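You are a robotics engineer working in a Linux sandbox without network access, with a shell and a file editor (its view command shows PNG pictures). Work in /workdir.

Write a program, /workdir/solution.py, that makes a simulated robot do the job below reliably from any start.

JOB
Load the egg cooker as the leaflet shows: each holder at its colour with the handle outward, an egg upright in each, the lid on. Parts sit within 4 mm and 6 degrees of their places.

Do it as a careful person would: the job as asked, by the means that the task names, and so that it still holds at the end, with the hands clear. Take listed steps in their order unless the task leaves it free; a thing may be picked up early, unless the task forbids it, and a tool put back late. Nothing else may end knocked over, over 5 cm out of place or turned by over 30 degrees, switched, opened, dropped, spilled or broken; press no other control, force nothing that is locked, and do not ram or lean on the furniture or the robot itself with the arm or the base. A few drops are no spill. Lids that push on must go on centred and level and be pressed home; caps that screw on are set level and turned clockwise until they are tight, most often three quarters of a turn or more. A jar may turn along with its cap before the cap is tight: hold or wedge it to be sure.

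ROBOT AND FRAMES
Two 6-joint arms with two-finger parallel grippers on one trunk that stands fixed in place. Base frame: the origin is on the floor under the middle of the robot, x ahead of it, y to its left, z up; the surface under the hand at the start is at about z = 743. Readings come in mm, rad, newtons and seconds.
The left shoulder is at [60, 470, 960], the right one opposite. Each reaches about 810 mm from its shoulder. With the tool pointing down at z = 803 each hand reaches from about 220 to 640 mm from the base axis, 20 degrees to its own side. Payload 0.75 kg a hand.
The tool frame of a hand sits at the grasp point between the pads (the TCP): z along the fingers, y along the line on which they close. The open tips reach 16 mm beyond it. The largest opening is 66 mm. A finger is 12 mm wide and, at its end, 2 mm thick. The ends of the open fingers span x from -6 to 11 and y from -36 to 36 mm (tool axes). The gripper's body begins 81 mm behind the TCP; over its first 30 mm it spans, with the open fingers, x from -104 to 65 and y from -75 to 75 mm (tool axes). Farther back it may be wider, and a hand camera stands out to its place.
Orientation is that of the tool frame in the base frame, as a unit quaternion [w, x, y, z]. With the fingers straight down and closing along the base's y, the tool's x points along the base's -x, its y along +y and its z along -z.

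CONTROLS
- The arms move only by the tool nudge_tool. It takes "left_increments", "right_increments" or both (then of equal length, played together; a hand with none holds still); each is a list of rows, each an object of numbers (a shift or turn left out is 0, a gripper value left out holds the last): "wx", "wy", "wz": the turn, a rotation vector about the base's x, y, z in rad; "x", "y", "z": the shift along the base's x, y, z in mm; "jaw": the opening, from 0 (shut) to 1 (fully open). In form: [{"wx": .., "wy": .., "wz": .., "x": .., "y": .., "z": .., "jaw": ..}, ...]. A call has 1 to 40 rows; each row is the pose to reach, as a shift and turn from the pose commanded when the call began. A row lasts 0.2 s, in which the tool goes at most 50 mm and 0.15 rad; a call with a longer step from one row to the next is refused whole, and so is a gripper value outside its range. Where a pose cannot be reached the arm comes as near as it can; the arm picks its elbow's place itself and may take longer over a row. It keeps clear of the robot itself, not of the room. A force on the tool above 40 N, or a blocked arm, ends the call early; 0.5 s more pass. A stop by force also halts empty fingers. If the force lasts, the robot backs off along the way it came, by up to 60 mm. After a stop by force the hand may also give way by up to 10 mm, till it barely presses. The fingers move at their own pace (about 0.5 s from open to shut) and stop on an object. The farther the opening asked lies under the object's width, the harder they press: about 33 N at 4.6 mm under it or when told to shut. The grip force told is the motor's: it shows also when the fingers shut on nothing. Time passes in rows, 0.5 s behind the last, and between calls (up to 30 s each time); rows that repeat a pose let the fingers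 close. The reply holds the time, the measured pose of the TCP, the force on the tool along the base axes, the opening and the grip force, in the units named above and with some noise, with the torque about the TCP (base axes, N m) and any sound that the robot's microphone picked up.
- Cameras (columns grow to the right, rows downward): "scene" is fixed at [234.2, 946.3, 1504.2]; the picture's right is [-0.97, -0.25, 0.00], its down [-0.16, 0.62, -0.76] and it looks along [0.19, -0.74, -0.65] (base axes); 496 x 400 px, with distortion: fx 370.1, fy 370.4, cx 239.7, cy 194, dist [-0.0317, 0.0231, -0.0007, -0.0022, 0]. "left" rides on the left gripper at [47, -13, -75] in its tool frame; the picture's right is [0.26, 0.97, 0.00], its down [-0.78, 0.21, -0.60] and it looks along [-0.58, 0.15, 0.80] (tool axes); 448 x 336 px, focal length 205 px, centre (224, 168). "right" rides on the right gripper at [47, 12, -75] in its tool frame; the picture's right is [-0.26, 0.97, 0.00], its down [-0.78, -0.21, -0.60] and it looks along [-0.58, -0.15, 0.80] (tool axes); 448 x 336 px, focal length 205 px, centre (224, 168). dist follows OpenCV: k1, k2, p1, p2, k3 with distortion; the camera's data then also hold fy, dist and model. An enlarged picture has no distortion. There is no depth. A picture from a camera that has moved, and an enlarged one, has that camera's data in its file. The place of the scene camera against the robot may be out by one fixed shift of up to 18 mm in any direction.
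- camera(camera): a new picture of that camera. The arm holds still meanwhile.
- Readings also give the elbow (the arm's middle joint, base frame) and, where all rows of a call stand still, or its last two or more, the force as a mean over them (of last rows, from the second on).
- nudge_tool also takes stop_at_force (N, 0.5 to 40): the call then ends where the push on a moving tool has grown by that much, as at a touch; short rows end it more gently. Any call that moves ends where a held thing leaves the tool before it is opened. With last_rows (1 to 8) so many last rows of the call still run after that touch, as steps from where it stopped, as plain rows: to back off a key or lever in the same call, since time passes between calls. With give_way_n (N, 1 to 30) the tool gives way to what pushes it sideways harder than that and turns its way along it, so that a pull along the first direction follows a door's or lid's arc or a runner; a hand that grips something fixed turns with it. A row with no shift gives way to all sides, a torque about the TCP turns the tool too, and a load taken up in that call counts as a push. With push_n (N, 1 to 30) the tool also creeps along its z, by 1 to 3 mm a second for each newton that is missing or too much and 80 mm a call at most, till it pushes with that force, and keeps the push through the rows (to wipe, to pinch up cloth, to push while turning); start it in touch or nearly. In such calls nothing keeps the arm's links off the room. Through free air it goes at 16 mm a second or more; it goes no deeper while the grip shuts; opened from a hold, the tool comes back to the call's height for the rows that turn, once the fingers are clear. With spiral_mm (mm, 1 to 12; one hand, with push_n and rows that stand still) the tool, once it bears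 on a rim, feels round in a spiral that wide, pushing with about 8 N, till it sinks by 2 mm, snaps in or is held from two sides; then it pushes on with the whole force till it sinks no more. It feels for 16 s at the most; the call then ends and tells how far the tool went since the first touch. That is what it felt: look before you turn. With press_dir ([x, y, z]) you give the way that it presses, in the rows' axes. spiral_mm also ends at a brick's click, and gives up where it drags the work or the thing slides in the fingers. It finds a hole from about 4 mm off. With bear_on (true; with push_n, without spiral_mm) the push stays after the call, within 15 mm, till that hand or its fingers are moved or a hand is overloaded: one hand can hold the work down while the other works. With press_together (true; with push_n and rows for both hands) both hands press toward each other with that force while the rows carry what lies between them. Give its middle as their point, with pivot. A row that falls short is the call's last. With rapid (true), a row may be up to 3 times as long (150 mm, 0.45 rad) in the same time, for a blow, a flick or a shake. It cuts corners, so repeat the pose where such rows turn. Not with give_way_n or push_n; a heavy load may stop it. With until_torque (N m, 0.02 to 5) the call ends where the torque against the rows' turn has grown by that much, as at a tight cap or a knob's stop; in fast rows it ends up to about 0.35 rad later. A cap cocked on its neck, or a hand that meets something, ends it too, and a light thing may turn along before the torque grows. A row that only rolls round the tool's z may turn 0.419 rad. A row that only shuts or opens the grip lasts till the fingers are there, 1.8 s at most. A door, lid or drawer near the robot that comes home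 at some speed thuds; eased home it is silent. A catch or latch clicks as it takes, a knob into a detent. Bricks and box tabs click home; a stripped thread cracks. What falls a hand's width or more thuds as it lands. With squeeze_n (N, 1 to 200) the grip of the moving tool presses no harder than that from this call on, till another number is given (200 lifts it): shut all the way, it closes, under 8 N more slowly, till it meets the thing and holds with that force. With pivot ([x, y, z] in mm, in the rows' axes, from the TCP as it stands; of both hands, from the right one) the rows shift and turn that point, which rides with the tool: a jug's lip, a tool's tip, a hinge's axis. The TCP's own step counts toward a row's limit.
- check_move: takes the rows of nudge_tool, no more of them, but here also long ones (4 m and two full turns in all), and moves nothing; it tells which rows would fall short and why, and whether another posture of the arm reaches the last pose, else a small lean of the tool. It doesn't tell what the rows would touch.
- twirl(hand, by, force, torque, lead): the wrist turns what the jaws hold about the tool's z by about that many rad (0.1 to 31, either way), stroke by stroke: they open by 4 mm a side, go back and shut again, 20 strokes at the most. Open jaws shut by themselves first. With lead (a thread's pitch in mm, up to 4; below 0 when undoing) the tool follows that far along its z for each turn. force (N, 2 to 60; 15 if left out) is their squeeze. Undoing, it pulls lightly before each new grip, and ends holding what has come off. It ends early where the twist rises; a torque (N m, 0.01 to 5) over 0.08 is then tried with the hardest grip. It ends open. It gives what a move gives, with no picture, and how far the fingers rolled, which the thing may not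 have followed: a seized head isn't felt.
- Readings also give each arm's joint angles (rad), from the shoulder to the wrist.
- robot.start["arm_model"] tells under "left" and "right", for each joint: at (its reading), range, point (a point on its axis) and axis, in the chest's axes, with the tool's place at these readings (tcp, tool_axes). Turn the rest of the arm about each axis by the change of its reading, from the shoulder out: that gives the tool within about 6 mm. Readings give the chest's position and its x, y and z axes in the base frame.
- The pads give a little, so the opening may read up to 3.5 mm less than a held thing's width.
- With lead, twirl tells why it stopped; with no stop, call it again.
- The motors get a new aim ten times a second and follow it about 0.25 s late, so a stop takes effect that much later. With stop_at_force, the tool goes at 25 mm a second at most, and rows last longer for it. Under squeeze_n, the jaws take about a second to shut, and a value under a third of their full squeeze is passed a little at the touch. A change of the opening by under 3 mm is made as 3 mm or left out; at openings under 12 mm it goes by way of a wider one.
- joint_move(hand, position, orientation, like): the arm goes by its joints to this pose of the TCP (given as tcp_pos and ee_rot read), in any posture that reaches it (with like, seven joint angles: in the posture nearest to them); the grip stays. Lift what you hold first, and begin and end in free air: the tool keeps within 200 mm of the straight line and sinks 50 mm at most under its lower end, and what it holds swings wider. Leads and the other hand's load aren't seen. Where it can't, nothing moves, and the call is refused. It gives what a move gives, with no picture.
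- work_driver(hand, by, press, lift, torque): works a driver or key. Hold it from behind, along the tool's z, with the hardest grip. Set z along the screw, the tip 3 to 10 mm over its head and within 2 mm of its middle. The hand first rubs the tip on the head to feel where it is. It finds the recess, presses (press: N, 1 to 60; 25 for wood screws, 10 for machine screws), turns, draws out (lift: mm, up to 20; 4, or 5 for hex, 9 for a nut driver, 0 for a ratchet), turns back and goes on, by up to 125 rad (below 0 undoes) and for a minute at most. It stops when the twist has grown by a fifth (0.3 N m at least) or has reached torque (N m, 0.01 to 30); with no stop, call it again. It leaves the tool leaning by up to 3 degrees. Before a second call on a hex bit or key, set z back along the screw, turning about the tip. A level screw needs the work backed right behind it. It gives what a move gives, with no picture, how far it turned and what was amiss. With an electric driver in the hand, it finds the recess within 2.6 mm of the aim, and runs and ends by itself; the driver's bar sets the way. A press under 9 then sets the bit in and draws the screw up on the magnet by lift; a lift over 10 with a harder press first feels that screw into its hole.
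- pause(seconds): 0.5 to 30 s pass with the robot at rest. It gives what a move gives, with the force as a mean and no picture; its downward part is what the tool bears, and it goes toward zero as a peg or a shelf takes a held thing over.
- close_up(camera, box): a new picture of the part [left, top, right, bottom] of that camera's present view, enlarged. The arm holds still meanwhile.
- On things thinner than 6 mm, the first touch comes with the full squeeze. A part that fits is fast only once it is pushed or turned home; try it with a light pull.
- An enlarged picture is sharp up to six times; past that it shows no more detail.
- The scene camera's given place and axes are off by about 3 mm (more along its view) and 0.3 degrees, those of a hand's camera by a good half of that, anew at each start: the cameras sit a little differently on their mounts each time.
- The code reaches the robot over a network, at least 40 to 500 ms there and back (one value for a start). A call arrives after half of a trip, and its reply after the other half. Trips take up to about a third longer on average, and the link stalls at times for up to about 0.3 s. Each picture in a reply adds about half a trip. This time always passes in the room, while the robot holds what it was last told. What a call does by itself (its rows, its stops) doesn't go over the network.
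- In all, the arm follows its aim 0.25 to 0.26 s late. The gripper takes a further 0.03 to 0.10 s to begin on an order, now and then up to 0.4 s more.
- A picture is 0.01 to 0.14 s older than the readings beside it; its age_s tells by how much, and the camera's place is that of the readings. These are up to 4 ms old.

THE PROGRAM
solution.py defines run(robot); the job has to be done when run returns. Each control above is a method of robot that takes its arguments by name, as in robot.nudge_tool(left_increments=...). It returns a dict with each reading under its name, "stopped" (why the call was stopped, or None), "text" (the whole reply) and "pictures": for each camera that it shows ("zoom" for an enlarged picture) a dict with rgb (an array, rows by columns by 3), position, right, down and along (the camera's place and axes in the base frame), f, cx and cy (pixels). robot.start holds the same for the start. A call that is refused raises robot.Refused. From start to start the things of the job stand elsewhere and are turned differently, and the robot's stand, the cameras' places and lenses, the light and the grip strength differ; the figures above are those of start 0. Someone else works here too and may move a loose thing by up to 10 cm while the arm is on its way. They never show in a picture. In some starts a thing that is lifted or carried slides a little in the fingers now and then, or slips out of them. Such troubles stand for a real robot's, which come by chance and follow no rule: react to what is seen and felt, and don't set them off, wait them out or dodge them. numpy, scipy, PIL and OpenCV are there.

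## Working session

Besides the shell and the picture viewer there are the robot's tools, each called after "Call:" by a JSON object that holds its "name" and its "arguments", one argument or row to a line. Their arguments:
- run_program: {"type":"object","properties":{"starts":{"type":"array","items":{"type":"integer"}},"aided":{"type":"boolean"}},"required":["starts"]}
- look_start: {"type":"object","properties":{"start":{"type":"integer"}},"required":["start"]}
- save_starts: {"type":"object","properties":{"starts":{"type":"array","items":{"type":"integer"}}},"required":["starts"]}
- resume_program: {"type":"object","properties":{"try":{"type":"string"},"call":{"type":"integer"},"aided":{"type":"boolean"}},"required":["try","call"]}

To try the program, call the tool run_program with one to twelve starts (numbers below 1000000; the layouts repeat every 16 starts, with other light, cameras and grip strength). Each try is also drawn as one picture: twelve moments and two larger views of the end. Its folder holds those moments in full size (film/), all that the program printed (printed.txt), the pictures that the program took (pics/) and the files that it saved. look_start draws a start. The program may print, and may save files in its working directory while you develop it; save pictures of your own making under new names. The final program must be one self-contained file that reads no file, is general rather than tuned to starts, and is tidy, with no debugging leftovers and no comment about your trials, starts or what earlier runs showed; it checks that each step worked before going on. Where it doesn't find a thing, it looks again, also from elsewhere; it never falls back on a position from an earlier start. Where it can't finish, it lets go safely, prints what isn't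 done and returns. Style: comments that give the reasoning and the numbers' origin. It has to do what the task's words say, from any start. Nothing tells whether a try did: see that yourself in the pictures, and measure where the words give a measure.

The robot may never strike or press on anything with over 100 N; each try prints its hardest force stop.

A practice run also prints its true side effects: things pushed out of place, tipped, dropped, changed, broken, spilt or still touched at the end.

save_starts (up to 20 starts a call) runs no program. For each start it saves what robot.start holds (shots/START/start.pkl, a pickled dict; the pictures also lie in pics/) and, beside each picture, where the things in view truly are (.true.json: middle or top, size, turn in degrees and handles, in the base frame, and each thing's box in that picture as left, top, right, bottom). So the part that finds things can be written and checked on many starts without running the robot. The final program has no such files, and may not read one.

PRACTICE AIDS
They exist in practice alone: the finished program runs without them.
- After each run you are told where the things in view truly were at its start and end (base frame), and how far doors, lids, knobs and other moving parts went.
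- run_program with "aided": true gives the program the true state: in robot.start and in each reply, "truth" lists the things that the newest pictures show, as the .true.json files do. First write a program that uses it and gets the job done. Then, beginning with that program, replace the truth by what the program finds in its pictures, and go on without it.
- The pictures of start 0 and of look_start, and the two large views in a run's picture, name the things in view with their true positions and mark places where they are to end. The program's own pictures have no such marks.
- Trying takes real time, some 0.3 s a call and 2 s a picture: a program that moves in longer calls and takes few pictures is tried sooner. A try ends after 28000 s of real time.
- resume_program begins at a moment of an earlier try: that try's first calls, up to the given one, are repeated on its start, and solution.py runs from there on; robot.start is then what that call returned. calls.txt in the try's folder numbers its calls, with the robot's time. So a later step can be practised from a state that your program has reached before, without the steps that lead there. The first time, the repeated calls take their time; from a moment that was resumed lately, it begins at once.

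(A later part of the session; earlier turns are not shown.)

```bash
cd /workdir; cat parts/8_transfer.py parts/9_job.py
```

```text
# ------------------------------------------------------------------------------- moving things

EGG_SQUEEZE = 12    # twenty times an egg's weight, and well under what cracks a shell


class Transfer:
    """One arm's handling of one thing, from the grasp to the release."""

    def __init__(self, lookout, arm, thing, start):
        self.lookout, self.planner, self.world = lookout, lookout.planner, lookout.world
        self.arm, self.thing = arm, thing
        self.place, self.turn = start, np.eye(4)    # whence the thing comes, later where it goes

    def grasp(self, hold, width):
        """Go to the thing, looking on the way whether it is still there, and shut the fingers."""
        arm, thing = self.arm, self.thing
        gap = self.planner.widest_gap(arm, thing, thing.pose @ hold, width)
        arm.hold = hold  # DEBUG

        def way():
            return self.planner.way_back(arm, thing.pose @ hold)

        self.planner.travel(arm, arm.inverse(way()[-1]), width + gap)
        for steps in ([3, 2], [1], []):
            self.check_table(arm.look())
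            if steps:
                arm.follow(arm.inverse(way()[steps]), 20)
        arm.settle(way()[1], TIP[None], gap / 6)
        arm.follow(arm.inverse(way()[:1]), 8)
        is_egg = thing.shape is EGG
        for tries_left in (2, 1, 0):
            # A finger that meets a standing egg 1 mm early rolls it by over 2 degrees.
            arm.settle(way()[0], TIP[None], 1.2, way()[0][:3, 1] * is_egg)
            debug_say(f"bend {100 * (arm.joints[2] - BEND):.0f}", "at grasp", untwist(inv(way()[0]) @ arm.tool.pose) / doubt(1, 1, 1, 1))  # DEBUG
            arm.grip(0, squeeze_n=EGG_SQUEEZE if is_egg else 200)
            debug_say("closed", arm.opening, untwist(inv(way()[0]) @ arm.tool.pose) / doubt(1, 1, 1, 1), debug_truth(arm, thing) if thing.shape is EGG else "")  # DEBUG
            # The arm may creep while the fingers shut, and leave them too near an edge.  Then they
            # take a new grip, except on an egg, which might fall over meanwhile.
            if is_egg or not tries_left or norm((inv(way()[0]) @ arm.tool.pose)[:3:2, 3]) < 3.5:
                break
            arm.grip(width + NARROW_GAP)
        if not max(width - 6, width / 2) < arm.opening < width + 3:
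            raise Trouble(f"the fingers shut to {arm.opening} mm instead of on the {thing}")
        tips = arm.tool.pose @ shift(*TIP)      # the fingers have centred the thing between them
        off_centre = (inv(tips) @ way()[0] @ shift(*TIP))[1, 3]
        thing.attach(arm.tool, shift(*-off_centre * tips[:3, 1]) @ thing.pose)
        thing.loosen(np.r_[1, 0.3, 1, np.full(3, 1.5 * DEG)], tips)
        arm.held = thing

    def check_table(self, view):
        """Make sure that nobody has moved the thing or one of its neighbours."""
        thing, world = self.thing, self.world
        doubtful = [other for other in self.lookout.take_in(view, thing)
                    if other.parent is world.table and other.shape in GRASPS
                    and norm(other.middle - thing.middle) < 150]
        if world.share_in_view(view, thing) > 0.3:
            doubtful.insert(0, thing)
        for other in doubtful:
            seen = world.observe(view, other, nudged=True) or self.seen_from_afar(other)
            if not seen and other.parent is world.table:
                world.forget(other)
                raise Trouble(f"the {other} is no longer where it was")

    def seen_from_afar(self, thing):
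        return self.lookout.confirm(self.lookout.overview(thing.surroundings(12), 2), thing)

    def check_hold(self, thorough=False):
        """Measure how the thing sits in the fingers, since it may have slid."""
        arm, thing = self.arm, self.thing
        thing.loosen(SLIDE / 6, arm.tool.pose @ shift(*TIP))
        seen = self.lookout.confirm(arm.look(), thing)
        if not seen:
            thing.loosen(SLIDE, arm.tool.pose @ shift(*TIP))
        if thorough or not seen:
            seen |= self.seen_from_afar(thing)
        debug_say("in hand", seen, arm.opening, untwist(arm.hold @ thing.local) / doubt(1, 1, 1, 1), debug_truth(arm, thing) if thorough else "")  # DEBUG
        return seen

    def lift(self):
        arm = self.arm
        arm.follow(arm.nearest_joints(self.planner.way_up(arm, arm.tool.pose, self.place)[1:]), 12)
        if not self.check_hold():
            raise Trouble(f"the {self.thing} is not seen in the hand")

    def costs(self, place):
        """The cost of each turn with which the thing, as it is held, can be left at the place."""
        return self.planner.access(self.arm, self.thing, place, inv(self.thing.local)[None],
                                   np.array([self.arm.opening]))[:, 0]

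    def aim_at(self, place):
        # Of turns that are equally good, take the one that is nearest.
        swing = norm(untwist(inv(place.pose @ place.turns()) @ self.thing.pose)[:, 3:], axis=1)
        costs = self.costs(place) + 0.02 * swing
        debug_say("put costs", costs.min())  # DEBUG
        if not np.isfinite(costs.min()):
            raise Trouble(f"the {self.thing} does not fit its place as it is held")
        self.place, self.turn = place, place.turns()[costs.argmin()]

    def tool(self, rise=0.0):
        """The tool's pose that holds the thing so far above its place."""
        x, y, _ = np.multiply.outer(self.place.mouth, np.greater(rise, 5))
        return shift(x, y, rise) @ self.place.pose @ self.turn @ inv(self.thing.local)

    def height(self):
        return self.thing.pose[2, 3] - self.place.pose[2, 3]

    def move_to(self, rise, pace):
        heights = np.linspace(self.height(), rise, 2 + int(abs(self.height() - rise) / 10))[1:]
        self.arm.follow(self.arm.inverse(self.tool(heights)), pace)
        debug_say("down", rise, self.place.error(self.thing), self.arm.reply[self.arm.side + "_wrist_force"])  # DEBUG

    def steady(self, rise):
        self.arm.settle(self.tool(rise), moved(self.thing.local, self.thing.shape.corners[::2]), 1.2)
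        debug_say("hover", self.place.error(self.thing))  # DEBUG

    def carry_over(self, place):
        """Carry the thing to just above the place."""
        arm = self.arm
        self.aim_at(place)
        self.planner.travel(arm, arm.inverse(self.planner.way_up(arm, self.tool(), place)[-1]))
        self.check_hold(thorough=True)
        self.aim_at(place)
        arm.follow(arm.inverse(self.planner.way_up(arm, self.tool(), place)[:0:-1]), 12)

    def put(self, place):
        """Lower the thing into the place; where it catches, try again."""
        self.carry_over(place)
        for _ in range(4):
            self.check_hold(thorough=True)
            if self.enter() and self.touch_down():
                return self.release()
            self.move_to(place.depth + 8, 8)
        raise Trouble(f"the {self.thing} does not go down into its place")

    def rake(self, holder, places):
        """Hook the thing into the holder's ring and draw that along."""
        arm = self.arm
        self.carry_over(places[0])
        self.check_table(arm.look())
        self.check_hold(thorough=True)
        self.steady(13)
        debug_say("hook", debug_truth(arm, self.thing), debug_truth(arm, holder))  # DEBUG
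        self.move_to(0, 3)
        tools = np.array([place.pose for place in places]) @ inv(self.thing.local)
        arm.follow(arm.nearest_joints(tools), 6)
        holder.attach(self.world.table, places[-1].pose @ inv(places[0].local))
        holder.loosen(doubt(12, 0.3, 0.1, 15))
        debug_say("dragged", self.height(), debug_truth(arm, self.thing), debug_truth(arm, holder))  # DEBUG

    def set_right(self, place):
        """Correct a thing that is in its place already, without taking it out."""
        self.aim_at(place)
        if not self.touch_down():
            raise Trouble(f"the {self.thing} does not go down into its place")
        self.release()

    def enter(self):
        """Lower the thing past the edge at which a close fit begins."""
        depth = self.place.depth
        self.steady(depth + 6)
        if depth > 15:
            self.move_to(depth - 12, 5)
            self.check_hold()
            if self.height() > depth - 6 or norm(self.place.error(self.thing)[3:5]) > 3:
                return False
            self.move_to(6, 8)
        return True

    def touch_down(self):
        self.steady(4)
        if self.thing.shape is EGG and not self.place.in_cooker:
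            # Dragged along the table by 2 mm an egg tips over, so it is let go just above it.
            for rise in (1.5, 1, 0.5, 0):
                if self.height() > 1.8:
                    self.move_to(rise, 3)
        else:
            self.move_to(0, 3)
            for depth in (2.5, 4.5, 7):     # until the thing stays behind the command
                self.arm.press(self.tool(), depth)
                debug_say("press", depth, self.place.error(self.thing), self.arm.reply[self.arm.side + "_wrist_force"])  # DEBUG
                if self.height() > 2.2 - depth:
                    break
        return self.height() < (5 if self.place.in_cooker else 9)

    def let_go(self, support):
        """Open the fingers as wide as there is room for."""
        arm, thing = self.arm, self.thing
        arm.held = None
        thing.attach(support, thing.pose)
        thing.loosen(doubt(1.5, 1.5, 2, 2), shift(*thing.middle))
        arm.grip(arm.opening + self.planner.widest_gap(arm, thing, arm.tool.pose, arm.opening))

    def come_to_rest(self):
        """Expect what the place does to a thing that is let go: a ring centres, a floor levels.

        The lid is left to be measured in full, since a rib on the rim would tilt it only little.
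        """
        thing, place = self.thing, self.place
        local = inv(place.pose) @ thing.pose
        if thing.shape is EGG and place.in_cooker:
            thing.attach(place.parent, place.pose)
            thing.loosen(doubt(0.6, 0.8, 2.5, 0), place.pose @ shift(z=EGG_WAIST))
            place.parent.loosen(doubt(1, 0, 0, 1))      # the light holder may have given way
        elif thing.shape is not LID and tilt_of(place.pose) < 1:
            thing.attach(place.parent, place.pose @ flat(*local[:2, 3], 0, yaw_of(local)))
            thing.loosen(doubt(2.5, 0.3, 1.5 if thing.shape is EGG else 0.1, 2))

    def release(self):
        """Let go, draw back, and see whether the thing has stayed."""
        arm, thing = self.arm, self.thing
        debug_say("before release", debug_truth(arm, thing) if thing.shape is EGG else "")  # DEBUG
        self.let_go(self.place.parent)
        self.come_to_rest()
        way = arm.nearest_joints(self.planner.way_back(arm, arm.tool.pose))
        arm.follow(way[1:3], 10)
        seen = self.lookout.confirm(arm.look(), thing)
        arm.follow(way[3:], 20)
        debug_say("left", seen, self.place.error(thing), debug_truth(arm, thing))  # DEBUG
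        if not seen and not self.lookout.look_again(thing):
            raise Trouble(f"the {thing} did not stay where it was put")

    def abandon(self):
        """After a trouble: put down what the hand still holds, and get clear."""
        arm, thing, place = self.arm, self.thing, self.place
        if arm.held:
            arm.grip(0)
            if arm.opening > 2:
                return self.set_aside()
            arm.held = None
            if place.in_cooker and norm(place.error(thing)[:2]) < 15:   # it may have fallen in
                thing.attach(place.parent, place.pose @ self.turn)
                thing.loosen(doubt(3, 3, 6, 3), shift(*thing.middle))
                self.get_clear()
                return self.lookout.look_again(thing)
            self.world.forget(thing)
        self.get_clear()

    def set_aside(self):
        """Lift the thing straight out and put it on the table, standing or else lying."""
        arm = self.arm
        rise = self.planner.cruise() - self.thing.surroundings(0)[:, 2].min()
        if rise > 0:
            arm.follow(arm.nearest_joints(shift(z=np.linspace(0, rise, 8)[1:]) @ arm.tool.pose), 12)
        self.check_hold(thorough=True)
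        for place in self.planner.stops(self.thing):
            if np.isfinite(self.costs(place).min()):
                return self.put(place)
        raise Trouble(f"there is no place to set the {self.thing} down")

    def get_clear(self):
        arm = self.arm
        if arm.tool.pose[2, 3] < self.planner.cruise() + 10:
            arm.grip(arm.opening + NARROW_GAP)
            arm.follow(arm.nearest_joints(self.planner.way_back(arm, arm.tool.pose)[1:]), 15)

    def give_up(self):
        """As a last resort, lower the thing where it is until something bears it, and let go."""
        arm = self.arm
        if arm.held:
            drop = self.thing.surroundings(0)[:, 2].min() - self.world.height
            with contextlib.suppress(Trouble):
                for tool in shift(z=-np.arange(0, drop + 3, 3)) @ arm.tool.pose:
                    arm.follow(arm.nearest_joints(tool[None]), 3)
                    if arm.tool.pose[2, 3] > tool[2, 3] + 4:
                        break
            self.let_go(self.world.table)
        self.get_clear()


# ------------------------------------------------------------------------------------- the job

# A step is a kind of part and a colour.  The leaflet orders the stages, but not the steps within
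# one.  Holders stay in the later stages because their neighbours and the eggs may nudge them.
HOLDERS, EGGS = ([(shape, colour) for colour in COLOURS] for shape in (HOLDER, EGG))
STAGES = [[(GUARD, None)], [(GRID, None)], HOLDERS[:3], HOLDERS, HOLDERS + EGGS, [(LID, None)]]
# The share of the tolerance beyond which a part is taken up, for each round over a stage.  The
# first rounds keep a quarter for the error of measuring; the later ones are for mishaps.
ROUNDS = (0.75, 0.75, 0.75, 1, 1, 1.25, 1.25, 1.25)


class Job:
    def __init__(self, robot):
        self.world = World()
        self.arms = [Arm(robot, self.world, side) for side in ("left", "right")]
        self.planner = Planner(self.world, self.arms)
        self.lookout = Lookout(robot, self.planner)
        self.cells = {}         # colour: the cell at its mark
        self.transfer = None    # the one that is under way

    @property
    def cooker(self):
        if not self.world.all(COOKER):
            raise Trouble("the cooker is not found")
        return self.world.all(COOKER)[0]

    def prepare(self):
        """Swing the arms out of the view, high over all things, and find those."""
        for arm in self.arms:
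            arm.take_over()
        for arm in self.arms:
            self.attempt(arm.follow, [np.r_[arm.joints[0], arm.parked[1:]], arm.parked], 35)
        self.attempt(self.lookout.survey)
        for _ in range(3):
            self.attempt(self.study_cooker)
            if self.cells:
                return self.attempt(self.lookout.search)
        raise Trouble("it is not known which holder goes where")

    def study_cooker(self):
        """Read the marks, and learn each arm's errors, from five pictures by each hand."""
        votes = np.zeros((6, 6))
        for arm in self.arms[::-1]:
            for view in self.lookout.tour(self.cooker.pose[:3, 3] + (0, 0, RIM), 5, [arm]):
                self.lookout.take_in(view)
                votes += self.lookout.read_marks(view, self.cooker)
        pairs = linear_sum_assignment(votes, maximize=True)
        debug_say("cooker", self.cooker.pose[:3, 3], yaw_of(self.cooker.pose) / DEG, votes[pairs], pairs[1])  # DEBUG
        if np.count_nonzero(votes[pairs]) < 5:
            raise Trouble("the marks on the rim cannot be read")
        self.cells = {COLOURS[colour]: CELLS[cell] for colour, cell in zip(*pairs)}

    def part(self, shape, colour):
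        """The part for a step, or None if none is known."""
        parts = self.world.all(shape)
        if shape is HOLDER:
            parts = [part for part in parts if part.colour == colour]
        if shape is EGG:
            holder = self.part(HOLDER, colour)
            parts = [part for part in parts if part.parent in (self.world.table, holder)]
        # An egg that is in this holder already; or else the nearest, since it may bar the others.
        return min(parts, default=None, key=lambda part: (
            part.parent is self.world.table, part.tries,
            min(norm(part.middle - arm.shoulder) for arm in self.arms)))

    def loaded(self, shape, colour):
        """The step's part if it is in the cooker, or else None."""
        part = self.part(shape, colour)
        return part if part and part.in_cooker else None

    def seat(self, shape, colour):
        """The place that the leaflet shows for a part."""
        floor = FLOOR + GUARD_PLATE
        if shape is GUARD:      # its feet are set in, so the close fit begins at the plate
            return Place(shape, self.cooker, shift(z=FLOOR), RIM - FLOOR - 8)
        if shape is GRID:
            return Place(shape, self.cooker, shift(z=floor), RIM - floor)
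        if shape is LID:        # it passes between the handles
            return Place(shape, self.cooker, shift(z=RIM - LID_RIB), 48)
        if shape is HOLDER:
            x, side = self.cells[colour]
            outward = flat(x, side * ROW, floor, (side - 1) * np.pi / 2)
            return Place(shape, self.cooker, outward, GRID_WALL)
        if not self.loaded(HOLDER, colour):
            raise Trouble("the holder for this egg is not in the cooker")
        # An egg keeps away from the handle's stem for as long as it can.
        return Place(shape, self.loaded(HOLDER, colour), shift(z=EGG_IN_RING), 6, (0, -7, 0))

    def goal(self, shape, colour):
        """The place to aim for.  The grid has 2.5 mm of play in the cooker, and a holder 2 mm in
        the grid: it enters its cell in the middle and then uses most of that toward its seat."""
        place, grid = self.seat(shape, colour), self.loaded(GRID, None)
        if shape is HOLDER and grid:
            middle = flat(*grid.local[:2, 3], 0, wrapped(yaw_of(grid.local), np.pi)) @ place.local
            toward = np.clip((place.local - middle)[:3, 3], -1.5, 1.5)
            place.local, place.mouth = shift(*toward) @ middle, self.cooker.pose[:3, :3] @ -toward
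        return place

    def misfit(self, step):
        """How much of the tolerance of 4 mm and 6 degrees the step's part uses up."""
        part = self.loaded(*step)
        if not part:
            return np.inf
        error = self.seat(*step).error(part)
        return max(norm(error[:3]) / 4, norm(error[3:]) / 6)

    def place_of(self, thing, goal):
        """The thing's present place, with the depth from which it has to be lifted straight."""
        if thing.parent is goal.parent:
            return Place(thing.shape, thing.parent, thing.local, goal.depth)
        raised = thing.shape is EGG and thing.pose[2, 3] > self.world.height + EGG_IN_BOARD / 2
        return Place(thing.shape, thing.parent, thing.local, 10 * raised)

    def bring(self, step):
        """Bring a part to its place, by way of the table where one grasp does not serve."""
        thing, goal = self.part(*step), self.goal(*step)
        if not thing:
            raise Trouble(f"{self.describe(step)} is not found")
        thing.tries += 1
        for _ in range(7):
            start = self.place_of(thing, goal)
            if (thing.shape is HOLDER and not thing.in_cooker
                    and not self.planner.can_take(thing, start)):
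                self.get_at(thing)
                continue
            arm, grasp, target = self.planner.first_leg(thing, start, goal)
            self.transfer = Transfer(self.lookout, arm, thing, start)
            self.transfer.grasp(grasp["pose"], grasp["width"])
            if target is goal and norm(goal.error(thing)[:3]) < 6:
                self.transfer.set_right(goal)
            else:
                self.transfer.lift()
                self.transfer.put(target)
            self.transfer = None
            debug_save(self)  # DEBUG
            if target is goal:
                debug_say("misfit", self.describe(step), round(self.misfit(step), 2), self.seat(*step).error(thing))  # DEBUG
                return
        raise Trouble(f"the {thing} gets no nearer to its place")

    def get_at(self, holder):
        """Rake a holder that is out of reach nearer, or else put aside a neighbour that bars it."""
        for view in self.lookout.tour(holder.middle, 3):
            self.lookout.take_in(view)
        rake, arm, grasp, places = self.planner.raking(holder)
        debug_say("rake", rake, arm.side, grasp["width"], len(places))  # DEBUG
        rake.tries += 1
        self.transfer = Transfer(self.lookout, arm, rake, Place(HOLDER, rake.parent, rake.local))
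        self.transfer.grasp(grasp["pose"], grasp["width"])
        self.transfer.lift()
        if places:
            self.transfer.rake(holder, places)
        self.transfer.set_aside()
        self.transfer = None
        if not self.lookout.look_again(holder):
            raise Trouble(f"the {holder} is not where the rake should have left it")
        debug_save(self)  # DEBUG

    def review(self, stage):
        """Measure anew, from three sides, how the parts of a stage sit."""
        for part in filter(None, (self.loaded(*step) for step in stage)):
            part.loosen(doubt(0, 0, 1, 0) if part.shape is EGG else doubt(1, 0, 0, 1),
                        shift(*part.middle))
        for view in self.lookout.tour(self.cooker.pose[:3, 3] + (0, 0, RIM), 3):
            self.lookout.take_in(view)
        for step in stage:  # DEBUG
            debug_say("review", self.describe(step), round(self.misfit(step), 2), self.loaded(*step) and self.seat(*step).error(self.loaded(*step)))  # DEBUG

    def recover(self):
        """Free the hand, find out anew where things are, and look closely at the doubtful ones."""
        if self.transfer:
            self.transfer.abandon()
            self.transfer = None
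        for arm in self.arms:
            arm.take_over()
        settled = [thing for thing in self.world.things
                   if not thing.tries or thing.parent is not self.world.table]
        self.lookout.survey()
        self.lookout.search()
        for spot in [thing.middle for thing in self.world.things if thing not in settled]:
            for view in self.lookout.tour(spot, 3):
                self.lookout.take_stock(view, spot)
        for egg in self.world.all(EGG):
            if tilt_of(egg.pose) > 45 * DEG:
                self.lookout.tell_ends(egg)

    def attempt(self, action, *arguments):
        """Carry out an action, and recover if it meets with trouble."""
        for _ in range(5):
            try:
                return action(*arguments)
            except Trouble as trouble:
                print("Trouble:", trouble)
                debug_say("TROUBLE", trouble)  # DEBUG
                action, arguments = self.recover, ()
        raise Trouble("one trouble follows another")

    def load(self):
        for stage in STAGES:
            if debug_skip(self, stage): continue  # DEBUG
            for allowed in ROUNDS:
                allowed /= 2 if stage[0][0] is GRID else 1     # the holders inherit its error
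                amiss = [step for step in stage if self.misfit(step) > allowed]
                if not amiss:
                    break
                for step in amiss:
                    self.attempt(self.bring, step)
                self.attempt(self.review, stage)
            if max(map(self.misfit, stage)) > 2.5:
                raise Trouble("nothing more may go in while a part is out of its place")

    def describe(self, step):
        shape, colour = step
        return f"the {NAMES[shape]}" + (f" for the {colour} mark" if colour else "")

    def finish(self):
        """Leave the hands empty and clear, and tell what is not done."""
        try:
            if self.transfer:
                self.transfer.give_up()
            self.planner.park()
        except Trouble as trouble:
            print("Not parked:", trouble)
        steps = dict.fromkeys(itertools.chain(*STAGES))
        undone = [self.describe(step) for step in steps if self.misfit(step) > 1]
        print("Not in place: " + ", ".join(undone) if undone else "The egg cooker is loaded.")
        debug_end(self)  # DEBUG


def run(robot):
    job = Job(robot)
    try:
        job.prepare()
        debug_save(job)  # DEBUG
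        job.load()
    except Trouble as trouble:
        print("Giving up:", trouble)
    job.finish()
```

```bash
cd /workdir; cat dev/off19.py; cat parts/debug.py | head -120; cat build.py; cat dev/t_opt.py; ls dev
```

```text
from replay import *
import lib
run='/workdir/runs/034_start500007'
robot=Fake(run);job=debug_load(run+'/job00.pkl')
for o in [job.lookout.scene]+job.arms+[a.camera for a in job.arms]: o.robot=robot
w=job.world;g=w.all(GUARD)[0]
DBG.update(draw=True,dir='/tmp',screen=True,fit=True,all=True)
for k in (86,88,90,96,98):
    arm,v=look(job,f'{run}/pics/{k:03d}_left.png',28 if k<95 else 3.5)
    if k==96:
        hold=[h for h in GRASPS[GUARD] if abs(np.arcsin(h['pose'][2,0])/DEG-12)<1 and h['width']==4][0]['pose']
        g.attach(arm.tool,arm.tool.pose@inv(hold));g.loosen(np.r_[1, 0.3, 1, np.full(3, 1.5 * DEG)],arm.tool.pose)
    b=arm.tool.pose;job.lookout.take_in(v);print(k,arm.reading.round(2).tolist(),'tool moved',arm.tool.pose[:3,3]-b[:3,3],g.middle)
def alias(v):
    out=[]
    for d in (-9.8,0,9.8):
        p=inv(v.camera.pose)@g.pose@shift(d);r=v.fit(GUARD,p,p,np.diag(doubt(1,1,.3,.3)**2),w.blockers(v,g));out.append((round(r[2],2),r[3]))
    print('alias',out)
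alias(v)
robot.zooms=[f'{run}/pics/{k:03d}_zoom.png' for k in (99,100,101,102,106,107,108,110)]
T=Transfer(job.lookout,arm,g,None);arm.held=g
v=job.lookout.overview(g.surroundings(12),2);print(job.lookout.confirm(v,g),g.middle);alias(v)
arm,v=look(job,f'{run}/pics/105_left.png',3.5);print(job.lookout.confirm(v,g),g.middle);alias(v)
v=job.lookout.overview(g.surroundings(12),2);print(job.lookout.confirm(v,g),g.middle);alias(v)
import pickle, time, os
np.set_printoptions(precision=1, suppress=True, linewidth=170)
DBG = dict(n=0, draw=True, cand=False, send=False, fit=True, dir='.')
def overlay(view, items, scale=2):
    im = np.clip(255 * (np.clip(view.image, 0, 255) / 255) ** 0.7, 0, 255).astype(np.uint8)[:, :, ::-1].copy()
    im[view.free == 0] = im[view.free == 0] // 2 + np.uint8([50, 0, 0])
    im = cv2.resize(im, None, fx=scale, fy=scale, interpolation=cv2.INTER_CUBIC)
    for shape, pose, blockers in items:
        edges = view.visible(shape, pose, blockers)
        if len(edges) < 2: continue
        t, n, f = view.nearest_edges(pose, edges, 3)
        px = view.pixels(moved(pose, edges[:, :3]))
        ok = f & (np.abs(((t - px) * n).sum(1)) < 1.2)
        for p, k in zip(px, ok):
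            cv2.circle(im, tuple(int(a) for a in np.round(((p + .5) * scale - .5) * 16)), 18 if scale > 1 else 12, (0, 255, 0) if k else (0, 0, 255), -1, cv2.LINE_AA, 4)
    return im
def debug_fit(view, thing, pose, blockers, quality, hits, step, surprise):
    import sys
    f = sys._getframe(3)
    main = f.f_code.co_name != 'take_in'
    if not main and not DBG.get('all'): return
    DBG['n'] += 1
    if DBG['fit']:
        log(f"   fit#{DBG['n']} {view.camera.name} {thing}: q={quality:.2f} hits={hits} step={step[:3]} {step[3:] / DEG} s={surprise:.0f}")
    if thing.shape is EGG and DBG.get('eggs') and view.image.shape[1] < 600:
        pickle.dump(dict(image=cv2.imencode('.png', np.uint8(view.image.round()))[1], free=cv2.imencode('.png', view.free)[1], focal=view.focal, centre=view.centre, cam=view.camera.pose, name=view.camera.name, pose=pose,
                         prior=thing.pose, held=type(thing.parent.parent).__name__ == 'Arm', blockers=[(NAMES[s], p) for s, p in blockers]), open(f"egg{DBG['n']:03d}.pkl", 'wb'))
    if DBG['draw']:
        im = overlay(view, [(thing.shape, pose, blockers)], 2 if view.image.shape[1] < 600 else 1)
        if view.image.shape[1] >= 600:
            c = view.pixels(moved(pose, thing.shape.corners)); lo = np.maximum(c.min(0) - 40, 0).astype(int); hi = (c.max(0) + 40).astype(int)
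            im = im[lo[1]:max(hi[1], lo[1] + 5), lo[0]:max(hi[0], lo[0] + 5)]
        if im.size: cv2.imwrite(f"{DBG['dir']}/fit{DBG['n']:03d}.jpg", im, [cv2.IMWRITE_JPEG_QUALITY, 85])
def debug_plan(self, thing, taking, leaving, costs, places, target, arm, grasp):
    P = grasp['pose']
    debug_say("plan", thing, "take", taking.min(1), "leave", leaving[0].min(1), "->", self.arms[arm].side, round(costs.min(), 1), places[target].pose[:2, 3] if target else "goal",
              "lean/roll", np.arcsin(P[2, :2]) / DEG, "w", grasp['width'], "tips", moved(P, TIP)[0], len(places))
def debug_cand(view, shape, pose, quality, hits, needed):
    if DBG['cand']:
        w = view.camera.pose @ pose
        print(f"      cand {NAMES[shape]} {w[:3, 3]} yaw {yaw_of(w) / DEG:.0f} tilt {tilt_of(w) / DEG:.0f} q={quality:.2f} hits={hits}/{needed:.0f}")
def debug_settle(arm, tool, miss):
    if DBG.get('settle'): print(f"      settle {miss.max():.1f} dq={1000 * (arm.inverse(tool) - arm.joints)}")
def debug_truth(arm, thing):
    if 'truth' not in arm.robot.start: return ''
    c = moved(thing.pose, thing.shape.corners).mean(0)
    t = arm.robot.camera(camera=arm.side).get('truth') or []
    t = [x for x in t if NAMES[thing.shape].split()[-1] == x['name'].split()[-1] and norm(np.array(x['centre']) - c) < 35]
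    return f"est {c} tilt {tilt_of(thing.pose) / DEG:.1f} truth " + str([(x['centre'], x['tilt'], x['yaw']) for x in t])
def debug_end(job):
    robot = job.lookout.scene.robot
    if 'truth' not in robot.start: return
    truth = robot.camera(camera='scene')['truth']
    rows = []
    for shape, colour in dict.fromkeys(itertools.chain(*STAGES)):
        if not job.loaded(shape, colour): continue
        cell = job.cells.get(colour)
        local = {GUARD: (0, 0, 47), GRID: (0, 0, 68), LID: (0, 0, 120)}.get(shape) or (cell[0], cell[1] * (44 if shape is HOLDER else 39), 99 if shape is HOLDER else 76)
        want = moved(job.cooker.pose, np.array([local], float))[0]
        c = [x for x in truth if x['name'].split()[-1] == NAMES[shape].split()[-1] and norm(np.array(x['centre']) - want) < 30]
        if c: rows.append((shape, np.array(c[0]['centre']) - want, c[0]['tilt']))
    if not rows: return
    off = np.median([r[1] for r in rows], 0)
    print('END offset', off, *[f"{NAMES[s].split()[-1]}:" + ','.join(f"{norm(e - off):.1f}/{t}" for k, e, t in rows if k is s) for s in (GUARD, GRID, HOLDER, EGG, LID)])
def debug_save(job):
    keep = [(o, o.robot) for o in [job.lookout.scene] + job.arms + [a.camera for a in job.arms]]
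    reps = [a.reply for a in job.arms]
    names = {id(v): k for k, v in globals().items() if isinstance(v, Shape) or (isinstance(v, type) and v.__module__ == Job.__module__)}
    def enc(o, memo):
        if isinstance(o, Shape): return ('shape', names[id(o)])
        if id(type(o)) in names:
            if id(o) not in memo:
                memo[id(o)] = None
                memo[id(o)] = (names[id(type(o))], {k: enc(v, memo) for k, v in o.__dict__.items() if k not in ('robot', 'reply')})
            return ('ref', id(o))
        if isinstance(o, (list, tuple)): return (type(o).__name__, [enc(x, memo) for x in o])
        if isinstance(o, Counter): return ('val', o)
        if isinstance(o, dict): return ('dict', [(enc(k, memo), enc(v, memo)) for k, v in o.items()])
        return ('val', o)
    memo = {}
    DBG['saved'] = DBG.get('saved', -1) + 1
    pickle.dump((enc(job, memo), memo), open(f"job{DBG['saved']:02d}.pkl", 'wb'))
    log('saved', DBG['saved'], 't =', max(r['time'] for r in reps))
def debug_skip(job, stage):
    later = STAGES[STAGES.index(stage) + 1:]
    return any(job.loaded(*s) for l in later for s in l if s not in stage)
def debug_load(path, robot=None):
    root, memo = pickle.load(open(path, 'rb')) if isinstance(path, str) else pickle.loads(path)
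    objs = {k: object.__new__(globals()[v[0]]) for k, v in memo.items()}
    def dec(e):
        k, v = e
        return (globals()[v] if k == 'shape' else objs[v] if k == 'ref' else [dec(x) for x in v] if k == 'list' else tuple(dec(x) for x in v) if k == 'tuple'
                else {dec(a): dec(b) for a, b in v} if k == 'dict' else v)
    for k, (n, d) in memo.items():
        objs[k].__dict__.update({a: dec(b) for a, b in d.items()}); objs[k].robot = robot
    job = dec(root)
    if robot:
        for a in job.arms: a.read(robot.start)
    return job
def log(*a):
    if DBG.get('screen'): print(*a)
    else:
        with open('log.txt', 'a') as f: print(*a, file=f)
def debug_say(*a):
    log(f"[{DBG.get('t', 0):.0f}]", *a)
def debug_send(arm, commands, opening, options):
    r = arm.reply; DBG['t'] = r['time']
    if r['time'] > DBG.get('cap', 1e9): raise RuntimeError('time cap of the practice run')
    odd = [l for l in r['text'].split('\n') if 'reach' in l or 'stopped' in l or 'sound' in l or 'heard' in l]
    if DBG['send'] or odd:
        log(f"      send {arm.side} t={r['time']} rows={len(commands)} tcp={arm.tool.pose[:3, 3]} F={r[arm.side + '_wrist_force']} w={arm.opening} g={r[arm.side + '_finger_force']}", odd or '')


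"""python3 build.py [final | extra.py ...]  -> solution.py ; also writes dev/lib.py"""
import sys,glob,re
parts=sorted(glob.glob('/workdir/parts/[0-9]*.py'))
src=''.join(open(p).read() for p in parts)
dbg=open('/workdir/parts/debug.py').read()
open('/workdir/dev/lib.py','w').write(src+'\n'+dbg)
if sys.argv[1:]==['final']:
    out=''.join(l for l in src.splitlines(True) if not l.rstrip().endswith('# DEBUG')).rstrip()+'\n'
elif sys.argv[1:]==['lib']: sys.exit()
else:
    out=src+'\n'+dbg+''.join(open(p).read() for p in sys.argv[1:])
compile(out,'solution.py','exec')
open('/workdir/solution.py','w').write(out)
print(len(out.splitlines()),'lines')

DBG.update(settle=False, eggs=False, cap=5000)
base0.py
base1.py
cal.pkl
cookers.pkl
cookers2.pkl
corner.py
corner2.py
corner3.py
corner4.py
creep.py
creep2.py
drift.py
ed.py
eggfric.py
eggs.py
f1.py
f2.py
hand.py
l7.py
layouts.py
lib.py
lib_old.py
m1.py
m2.py
m3.py
m4.py
m5.py
m6.py
m7.py
mkresume.py
noway.py
off1.py
off10.py
off11.py
off12.py
off13.py
off14.py
off15.py
off16.py
off17.py
off18.py
off19.py
off2.py
off3.py
off4.py
off5.py
off6.py
off7.py
off8.py
off9.py
outcomes.py
rake0.py
rake1.py
rake2.py
reach.py
replay.py
sim.py
t_mosaic.py
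t_opt.py
topple.py
u.py
vis0.py
why.py
```

```bash
cd /workdir; export OMP_NUM_THREADS=1; python3 build.py lib; cd dev; cat replay.py sim.py noway.py; python3 off19.py 2>&1 | cut -c1-200
```

```text
import sys,json,glob,os
sys.path.insert(0,'/workdir/dev')
from lib import *
def pic(f):
    d=json.load(open(f[:-4]+'.json'));d['rgb']=cv2.imread(f)[:,:,::-1].copy();return d
class Fake:
    def __init__(s,run):
        n=int(run.split('start')[1])
        s.start=pickle.load(open(f'/workdir/shots/{n}/start.pkl','rb')) if os.path.exists(f'/workdir/shots/{n}') else pickle.load(open(f'{run}/start.pkl','rb'))
        s.files=[f for f in sorted(glob.glob(run+'/pics/*.png'),key=lambda f:int(os.path.basename(f).split('_')[0])) if not os.path.basename(f).startswith('000')]
        s.zooms=[f for f in s.files if 'zoom' in f];s.next=None
    def close_up(s,**k): return dict(pictures=dict(zoom=pic(s.zooms.pop(0))))
    def camera(s,camera): return dict(pictures={camera:s.next})
def begin(run):
    robot=Fake(run);job=Job(robot)
    for a in job.arms: a.reading=a.parked.copy()
    return robot,job
def look(job,f,opening=66):
    arm=job.arms['right' in os.path.basename(f)];p=pic(f);arm.robot.next=p
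    before=arm.reading;E=arm.belief.errors;arm.belief.errors=0*E;arm.reading=arm.inverse(camera_pose(p)@inv(arm.camera.base));arm.opening=opening;arm.belief.errors=E
    arm.tool.fade(0.98*np.exp(-norm(arm.reading-before)),SLACK)
    return arm,arm.look()
if __name__=='__main__':
    DBG.update(draw=False,screen=True,fit=False)
    import lib; lib.debug_say=lambda *a:a[0]=='absent' and print('    ',*a)
    for run in [a for a in sys.argv[1:] if a[0]!='-']:
        DBG.update(fit=False)
        robot,job=begin(run);job.lookout.survey()
        DBG.update(fit='-q' not in sys.argv,all='-a' in sys.argv)
        for f in [f for f in robot.files if 'zoom' not in f][:10]:
            if '-l' in sys.argv: DBG['fit']='left' in f
            arm,v=look(job,f);job.lookout.take_in(v)
        T=json.load(open(f"/workdir/shots/{run.split('start')[1]}/pics/000_scene.true.json"))['things']
        E=np.array([min((x.middle-t['centre'] for x in job.world.things),key=norm) for t in T]);E=E[norm(E,axis=1)<25]
        print(run,[NAMES[s] for s in job.lookout.missing()],'offset',E.mean(0),'scatter',E.std(0),*[np.r_[a.belief.errors[a.slot]/DEG,a.belief.errors[a.stand.slot][:3]] for a in job.arms]);print('   ',[dict(m) for m in job.lookout.marks.values()], [{k:round(float(v),1) for k,v in t.votes.items()} for t in job.world.all(HOLDER)])
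from lib import *
import lib,json,sys,time
from layouts import layout
DBG.update(draw=False,screen=True,fit=False); lib.debug_say=lambda *a:None
K=pickle.load(open('/workdir/dev/cookers.pkl','rb'))
class R: pass
last={}
def dp(self, thing, taking, leaving, costs, places, target, arm, grasp): last.update(cost=costs.min(),take=taking.min(),leave=leaving[0].min(),n=len(places),g=grasp.copy())
lib.debug_plan=dp
def make(s):
    r=R();r.start=pickle.load(open(f'/workdir/shots/{s}/start.pkl','rb'));job=Job(r);w=job.world;z=K[s]['z']
    w.table.base=shift(z=z)
    for a in job.arms: a.reading=a.parked.copy()
    c=K[s]['cooker'];c=flat(*c[:2,3],z,yaw_of(c));l=K[s].get('leaflet',c@shift(80,200));l=flat(*l[:2,3],z,yaw_of(l))
    w.things+=[Thing(COOKER,w.table,c),Thing(LEAFLET,w.table,l)]
    for t in layout(s):
        shape=[k for k,n in NAMES.items() if n.split()[-1]==t['name'].split()[-1]][0]
        if shape is LEAFLET: continue
        p=flat(*t['centre'][:2],z,t['yaw']*DEG)
        if shape is HOLDER: p=p@shift(y=-5)
        if shape is EGG and t['centre'][2]>z+31: p=shift(z=6)@p
        th=Thing(shape,w.table,p);w.things.append(th)
        if shape is HOLDER: th.votes[t['name'].split()[0]]=1
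    job.cells=dict(zip(COLOURS,[(x,side) for side in (1,-1) for x in COLUMNS]))
    return job
def bring(job,step,thing=None):
    thing=thing or job.part(*step);goal=job.goal(*step);out=''
    for _ in range(6):
        t=time.time()
        try: arm,g,target=job.planner.first_leg(thing,job.place_of(thing,goal),goal)
        except Trouble: out+='NOWAY';break
        out+=f"{arm.side[0].upper()}{last['take']:.0f}" + (f"[{time.time()-t:.0f}s]" if time.time()-t>15 else '')
        thing.attach(target.parent,target.pose)
        if target is goal: out+=f">{last['leave']:.0f}"+(f"w{g['width']:.0f}" if thing.shape is HOLDER else f"(r{np.arcsin(g['pose'][2,1])/DEG:.0f},z{moved(g['pose'],TIP)[0,2]-24.5:.0f})" if thing.shape is EGG and last['leave']>3 else '');break
    thing.attach(goal.parent,goal.pose)
    return out
STEPS=list(dict.fromkeys(itertools.chain(*STAGES)))
if __name__=='__main__':
    for s in map(int,sys.argv[1:]):
        job=make(s);print(s,*[bring(job,st) for st in STEPS],flush=True)
import sys
from topple import *
import lib
def draw(job,th,name):
    im=np.full((700,700,3),255,np.uint8); c=th.middle
    def px(p): return np.c_[350-(p[:,1]-c[1])*1.4,350-(p[:,0]-c[0])*1.4].astype(np.int32)
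    for t in job.world.things+[Thing(PEDESTAL,job.world.table,np.eye(4))]:
        col=(0,0,255) if t is th else (0,0,0)
        for b in t.shape.boxes: cv2.polylines(im,[cv2.convexHull(px(moved(t.pose,lattice(*zip(b[:3],b[3:])))))],True,col,1)
        if t.shape is EGG: cv2.polylines(im,[cv2.convexHull(px(moved(t.pose,t.shape.skin)))],True,col,1)
    for a in job.arms: cv2.line(im,tuple(map(int,px(c[None])[0])),tuple(map(int,px(a.shoulder[None])[0])),(0,200,0),1)
    cv2.putText(im,name,(5,30),0,1,(255,0,0),2)
    return cv2.resize(im,(400,400),interpolation=cv2.INTER_AREA)
ims=[]
for seed in map(int,sys.argv[2:]):
    s,job,step,th,c,k=case(seed);pl=job.planner;goal=job.goal(*step);start=job.place_of(th,goal)
    ims.append(draw(job,th,f'{seed} L{s} r{k}'))
    G=np.concatenate([GRASPS[th.shape],SPARE_GRASPS[th.shape]])
    take=pl.options(th,start,G)[0]
    d=min(norm(th.middle-a.shoulder) for a in job.arms)
    print(seed,s,step[1],th.middle[:2].round(),'rest',k,'clear',round(c),'dist',round(d),'take',take.min(1),np.isfinite(take).sum(1),flush=True)
while len(ims)%4: ims.append(ims[0]*0)
cv2.imwrite(f'/tmp/nw_{kind}.png',np.vstack([np.hstack(ims[i:i+4]) for i in range(0,len(ims),4)]))
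   fit#1 left element guard: q=0.89 hits=146 step=[-0.1 -0.9  1.3] [0.1 0.1 0. ] s=3
86 [0.19, 0.14, 1.96, -0.16, 1.03, -1.84] tool moved [-0.5 -0.2 -0.6] [435.6 503.6 766.7]
   fit#2 left element guard: q=0.92 hits=122 step=[ 0.  -0.2  0.5] [0.1 0.2 0. ] s=2
88 [0.19, 0.29, 2.04, -0.21, 0.8, -1.76] tool moved [-0.1 -0.1 -0.3] [435.6 503.6 766.7]
   fit#3 left element guard: q=0.85 hits=111 step=[ 0.5 -0.4  0.2] [0.1 0.2 0. ] s=4
90 [0.19, 0.35, 2.05, -0.24, 0.74, -1.74] tool moved [-0.  -0.4 -0.1] [435.6 503.7 766.8]
   fit#4 left element guard: q=0.81 hits=72 step=[-0.4 -0.1 -0.2] [-0.1  0.2 -0. ] s=0
   fit#5 left lid: q=0.94 hits=59 step=[-0.4  0.7  0.8] [ 0.1 -0.1  0.1] s=2
96 [0.17, 0.13, 1.92, -0.15, 1.09, -1.86] tool moved [ 0.3  0.1 -0.3] [434.8 502.9 901.1]
   fit#6 left element guard: q=0.87 hits=77 step=[-0.1  0.  -0. ] [ 0.1 -0.1 -0. ] s=0
   fit#7 left holder grid: q=0.44 hits=55 step=[ 0.6  1.5 -1.1] [0.1 0.  0.1] s=3
98 [-0.33, 0.98, 0.47, -0.13, 1.71, -1.79] tool moved [-0. -0.  0.] [598.7 250.9 900.1]
alias [(0.9, 80), (0.84, 75), (0.84, 70)]
   fit#8 scene cooker: q=0.90 hits=188 step=[-0.2 -0.2  0.8] [0.  0.2 0.1] s=3
   fit#9 scene element guard: q=0.64 hits=139 step=[-4.2  0.1  2.2] [ 0.  -0.4 -0.3] s=40
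   fit#10 scene element guard: q=0.60 hits=130 step=[-7.7 -1.5 -0.7] [ 1.1 -0.1 -1.5] s=6
True [599.7 243.6 899.8]
alias [(0.46, 88), (0.6, 129), (0.32, 72)]
   fit#11 left holder grid: q=0.80 hits=80 step=[-6.3 -5.4 -3.2] [ 0.  -0.2 -0.5] s=18
   fit#12 left element guard: q=0.83 hits=74 step=[-0.   0.  -0.1] [0.  0.1 0.1] s=0
True [597.9 253.2 882.4]
alias [(0.91, 81), (0.83, 74), (0.83, 69)]
   fit#13 scene cooker: q=0.94 hits=206 step=[-0.4 -0.3  0.8] [0.1 0.1 0.1] s=2
   fit#14 scene element guard: q=0.52 hits=123 step=[ 0.7 -0.5 -1.2] [ 0.2  0.  -0.1] s=9
   fit#15 scene element guard: q=0.76 hits=182 step=[ 2.2 -1.2 -1.7] [-0.7 -0.   0.8] s=2
True [599.  255.4 880.5]
alias [(0.55, 122), (0.77, 183), (0.58, 148)]
```

```bash
cd /tmp; python3 -c "
import cv2,numpy as np
ims=[cv2.imread(f'fit{k:03d}.jpg') for k in (10,15)]
print([i.shape for i in ims])
h=max(i.shape[0] for i in ims)
cv2.imwrite('m.png',np.hstack([np.pad(i,((0,h-i.shape[0]),(0,0),(0,0))) for i in ims]))"
```

```text
[(788, 960, 3), (790, 958, 3)]
```

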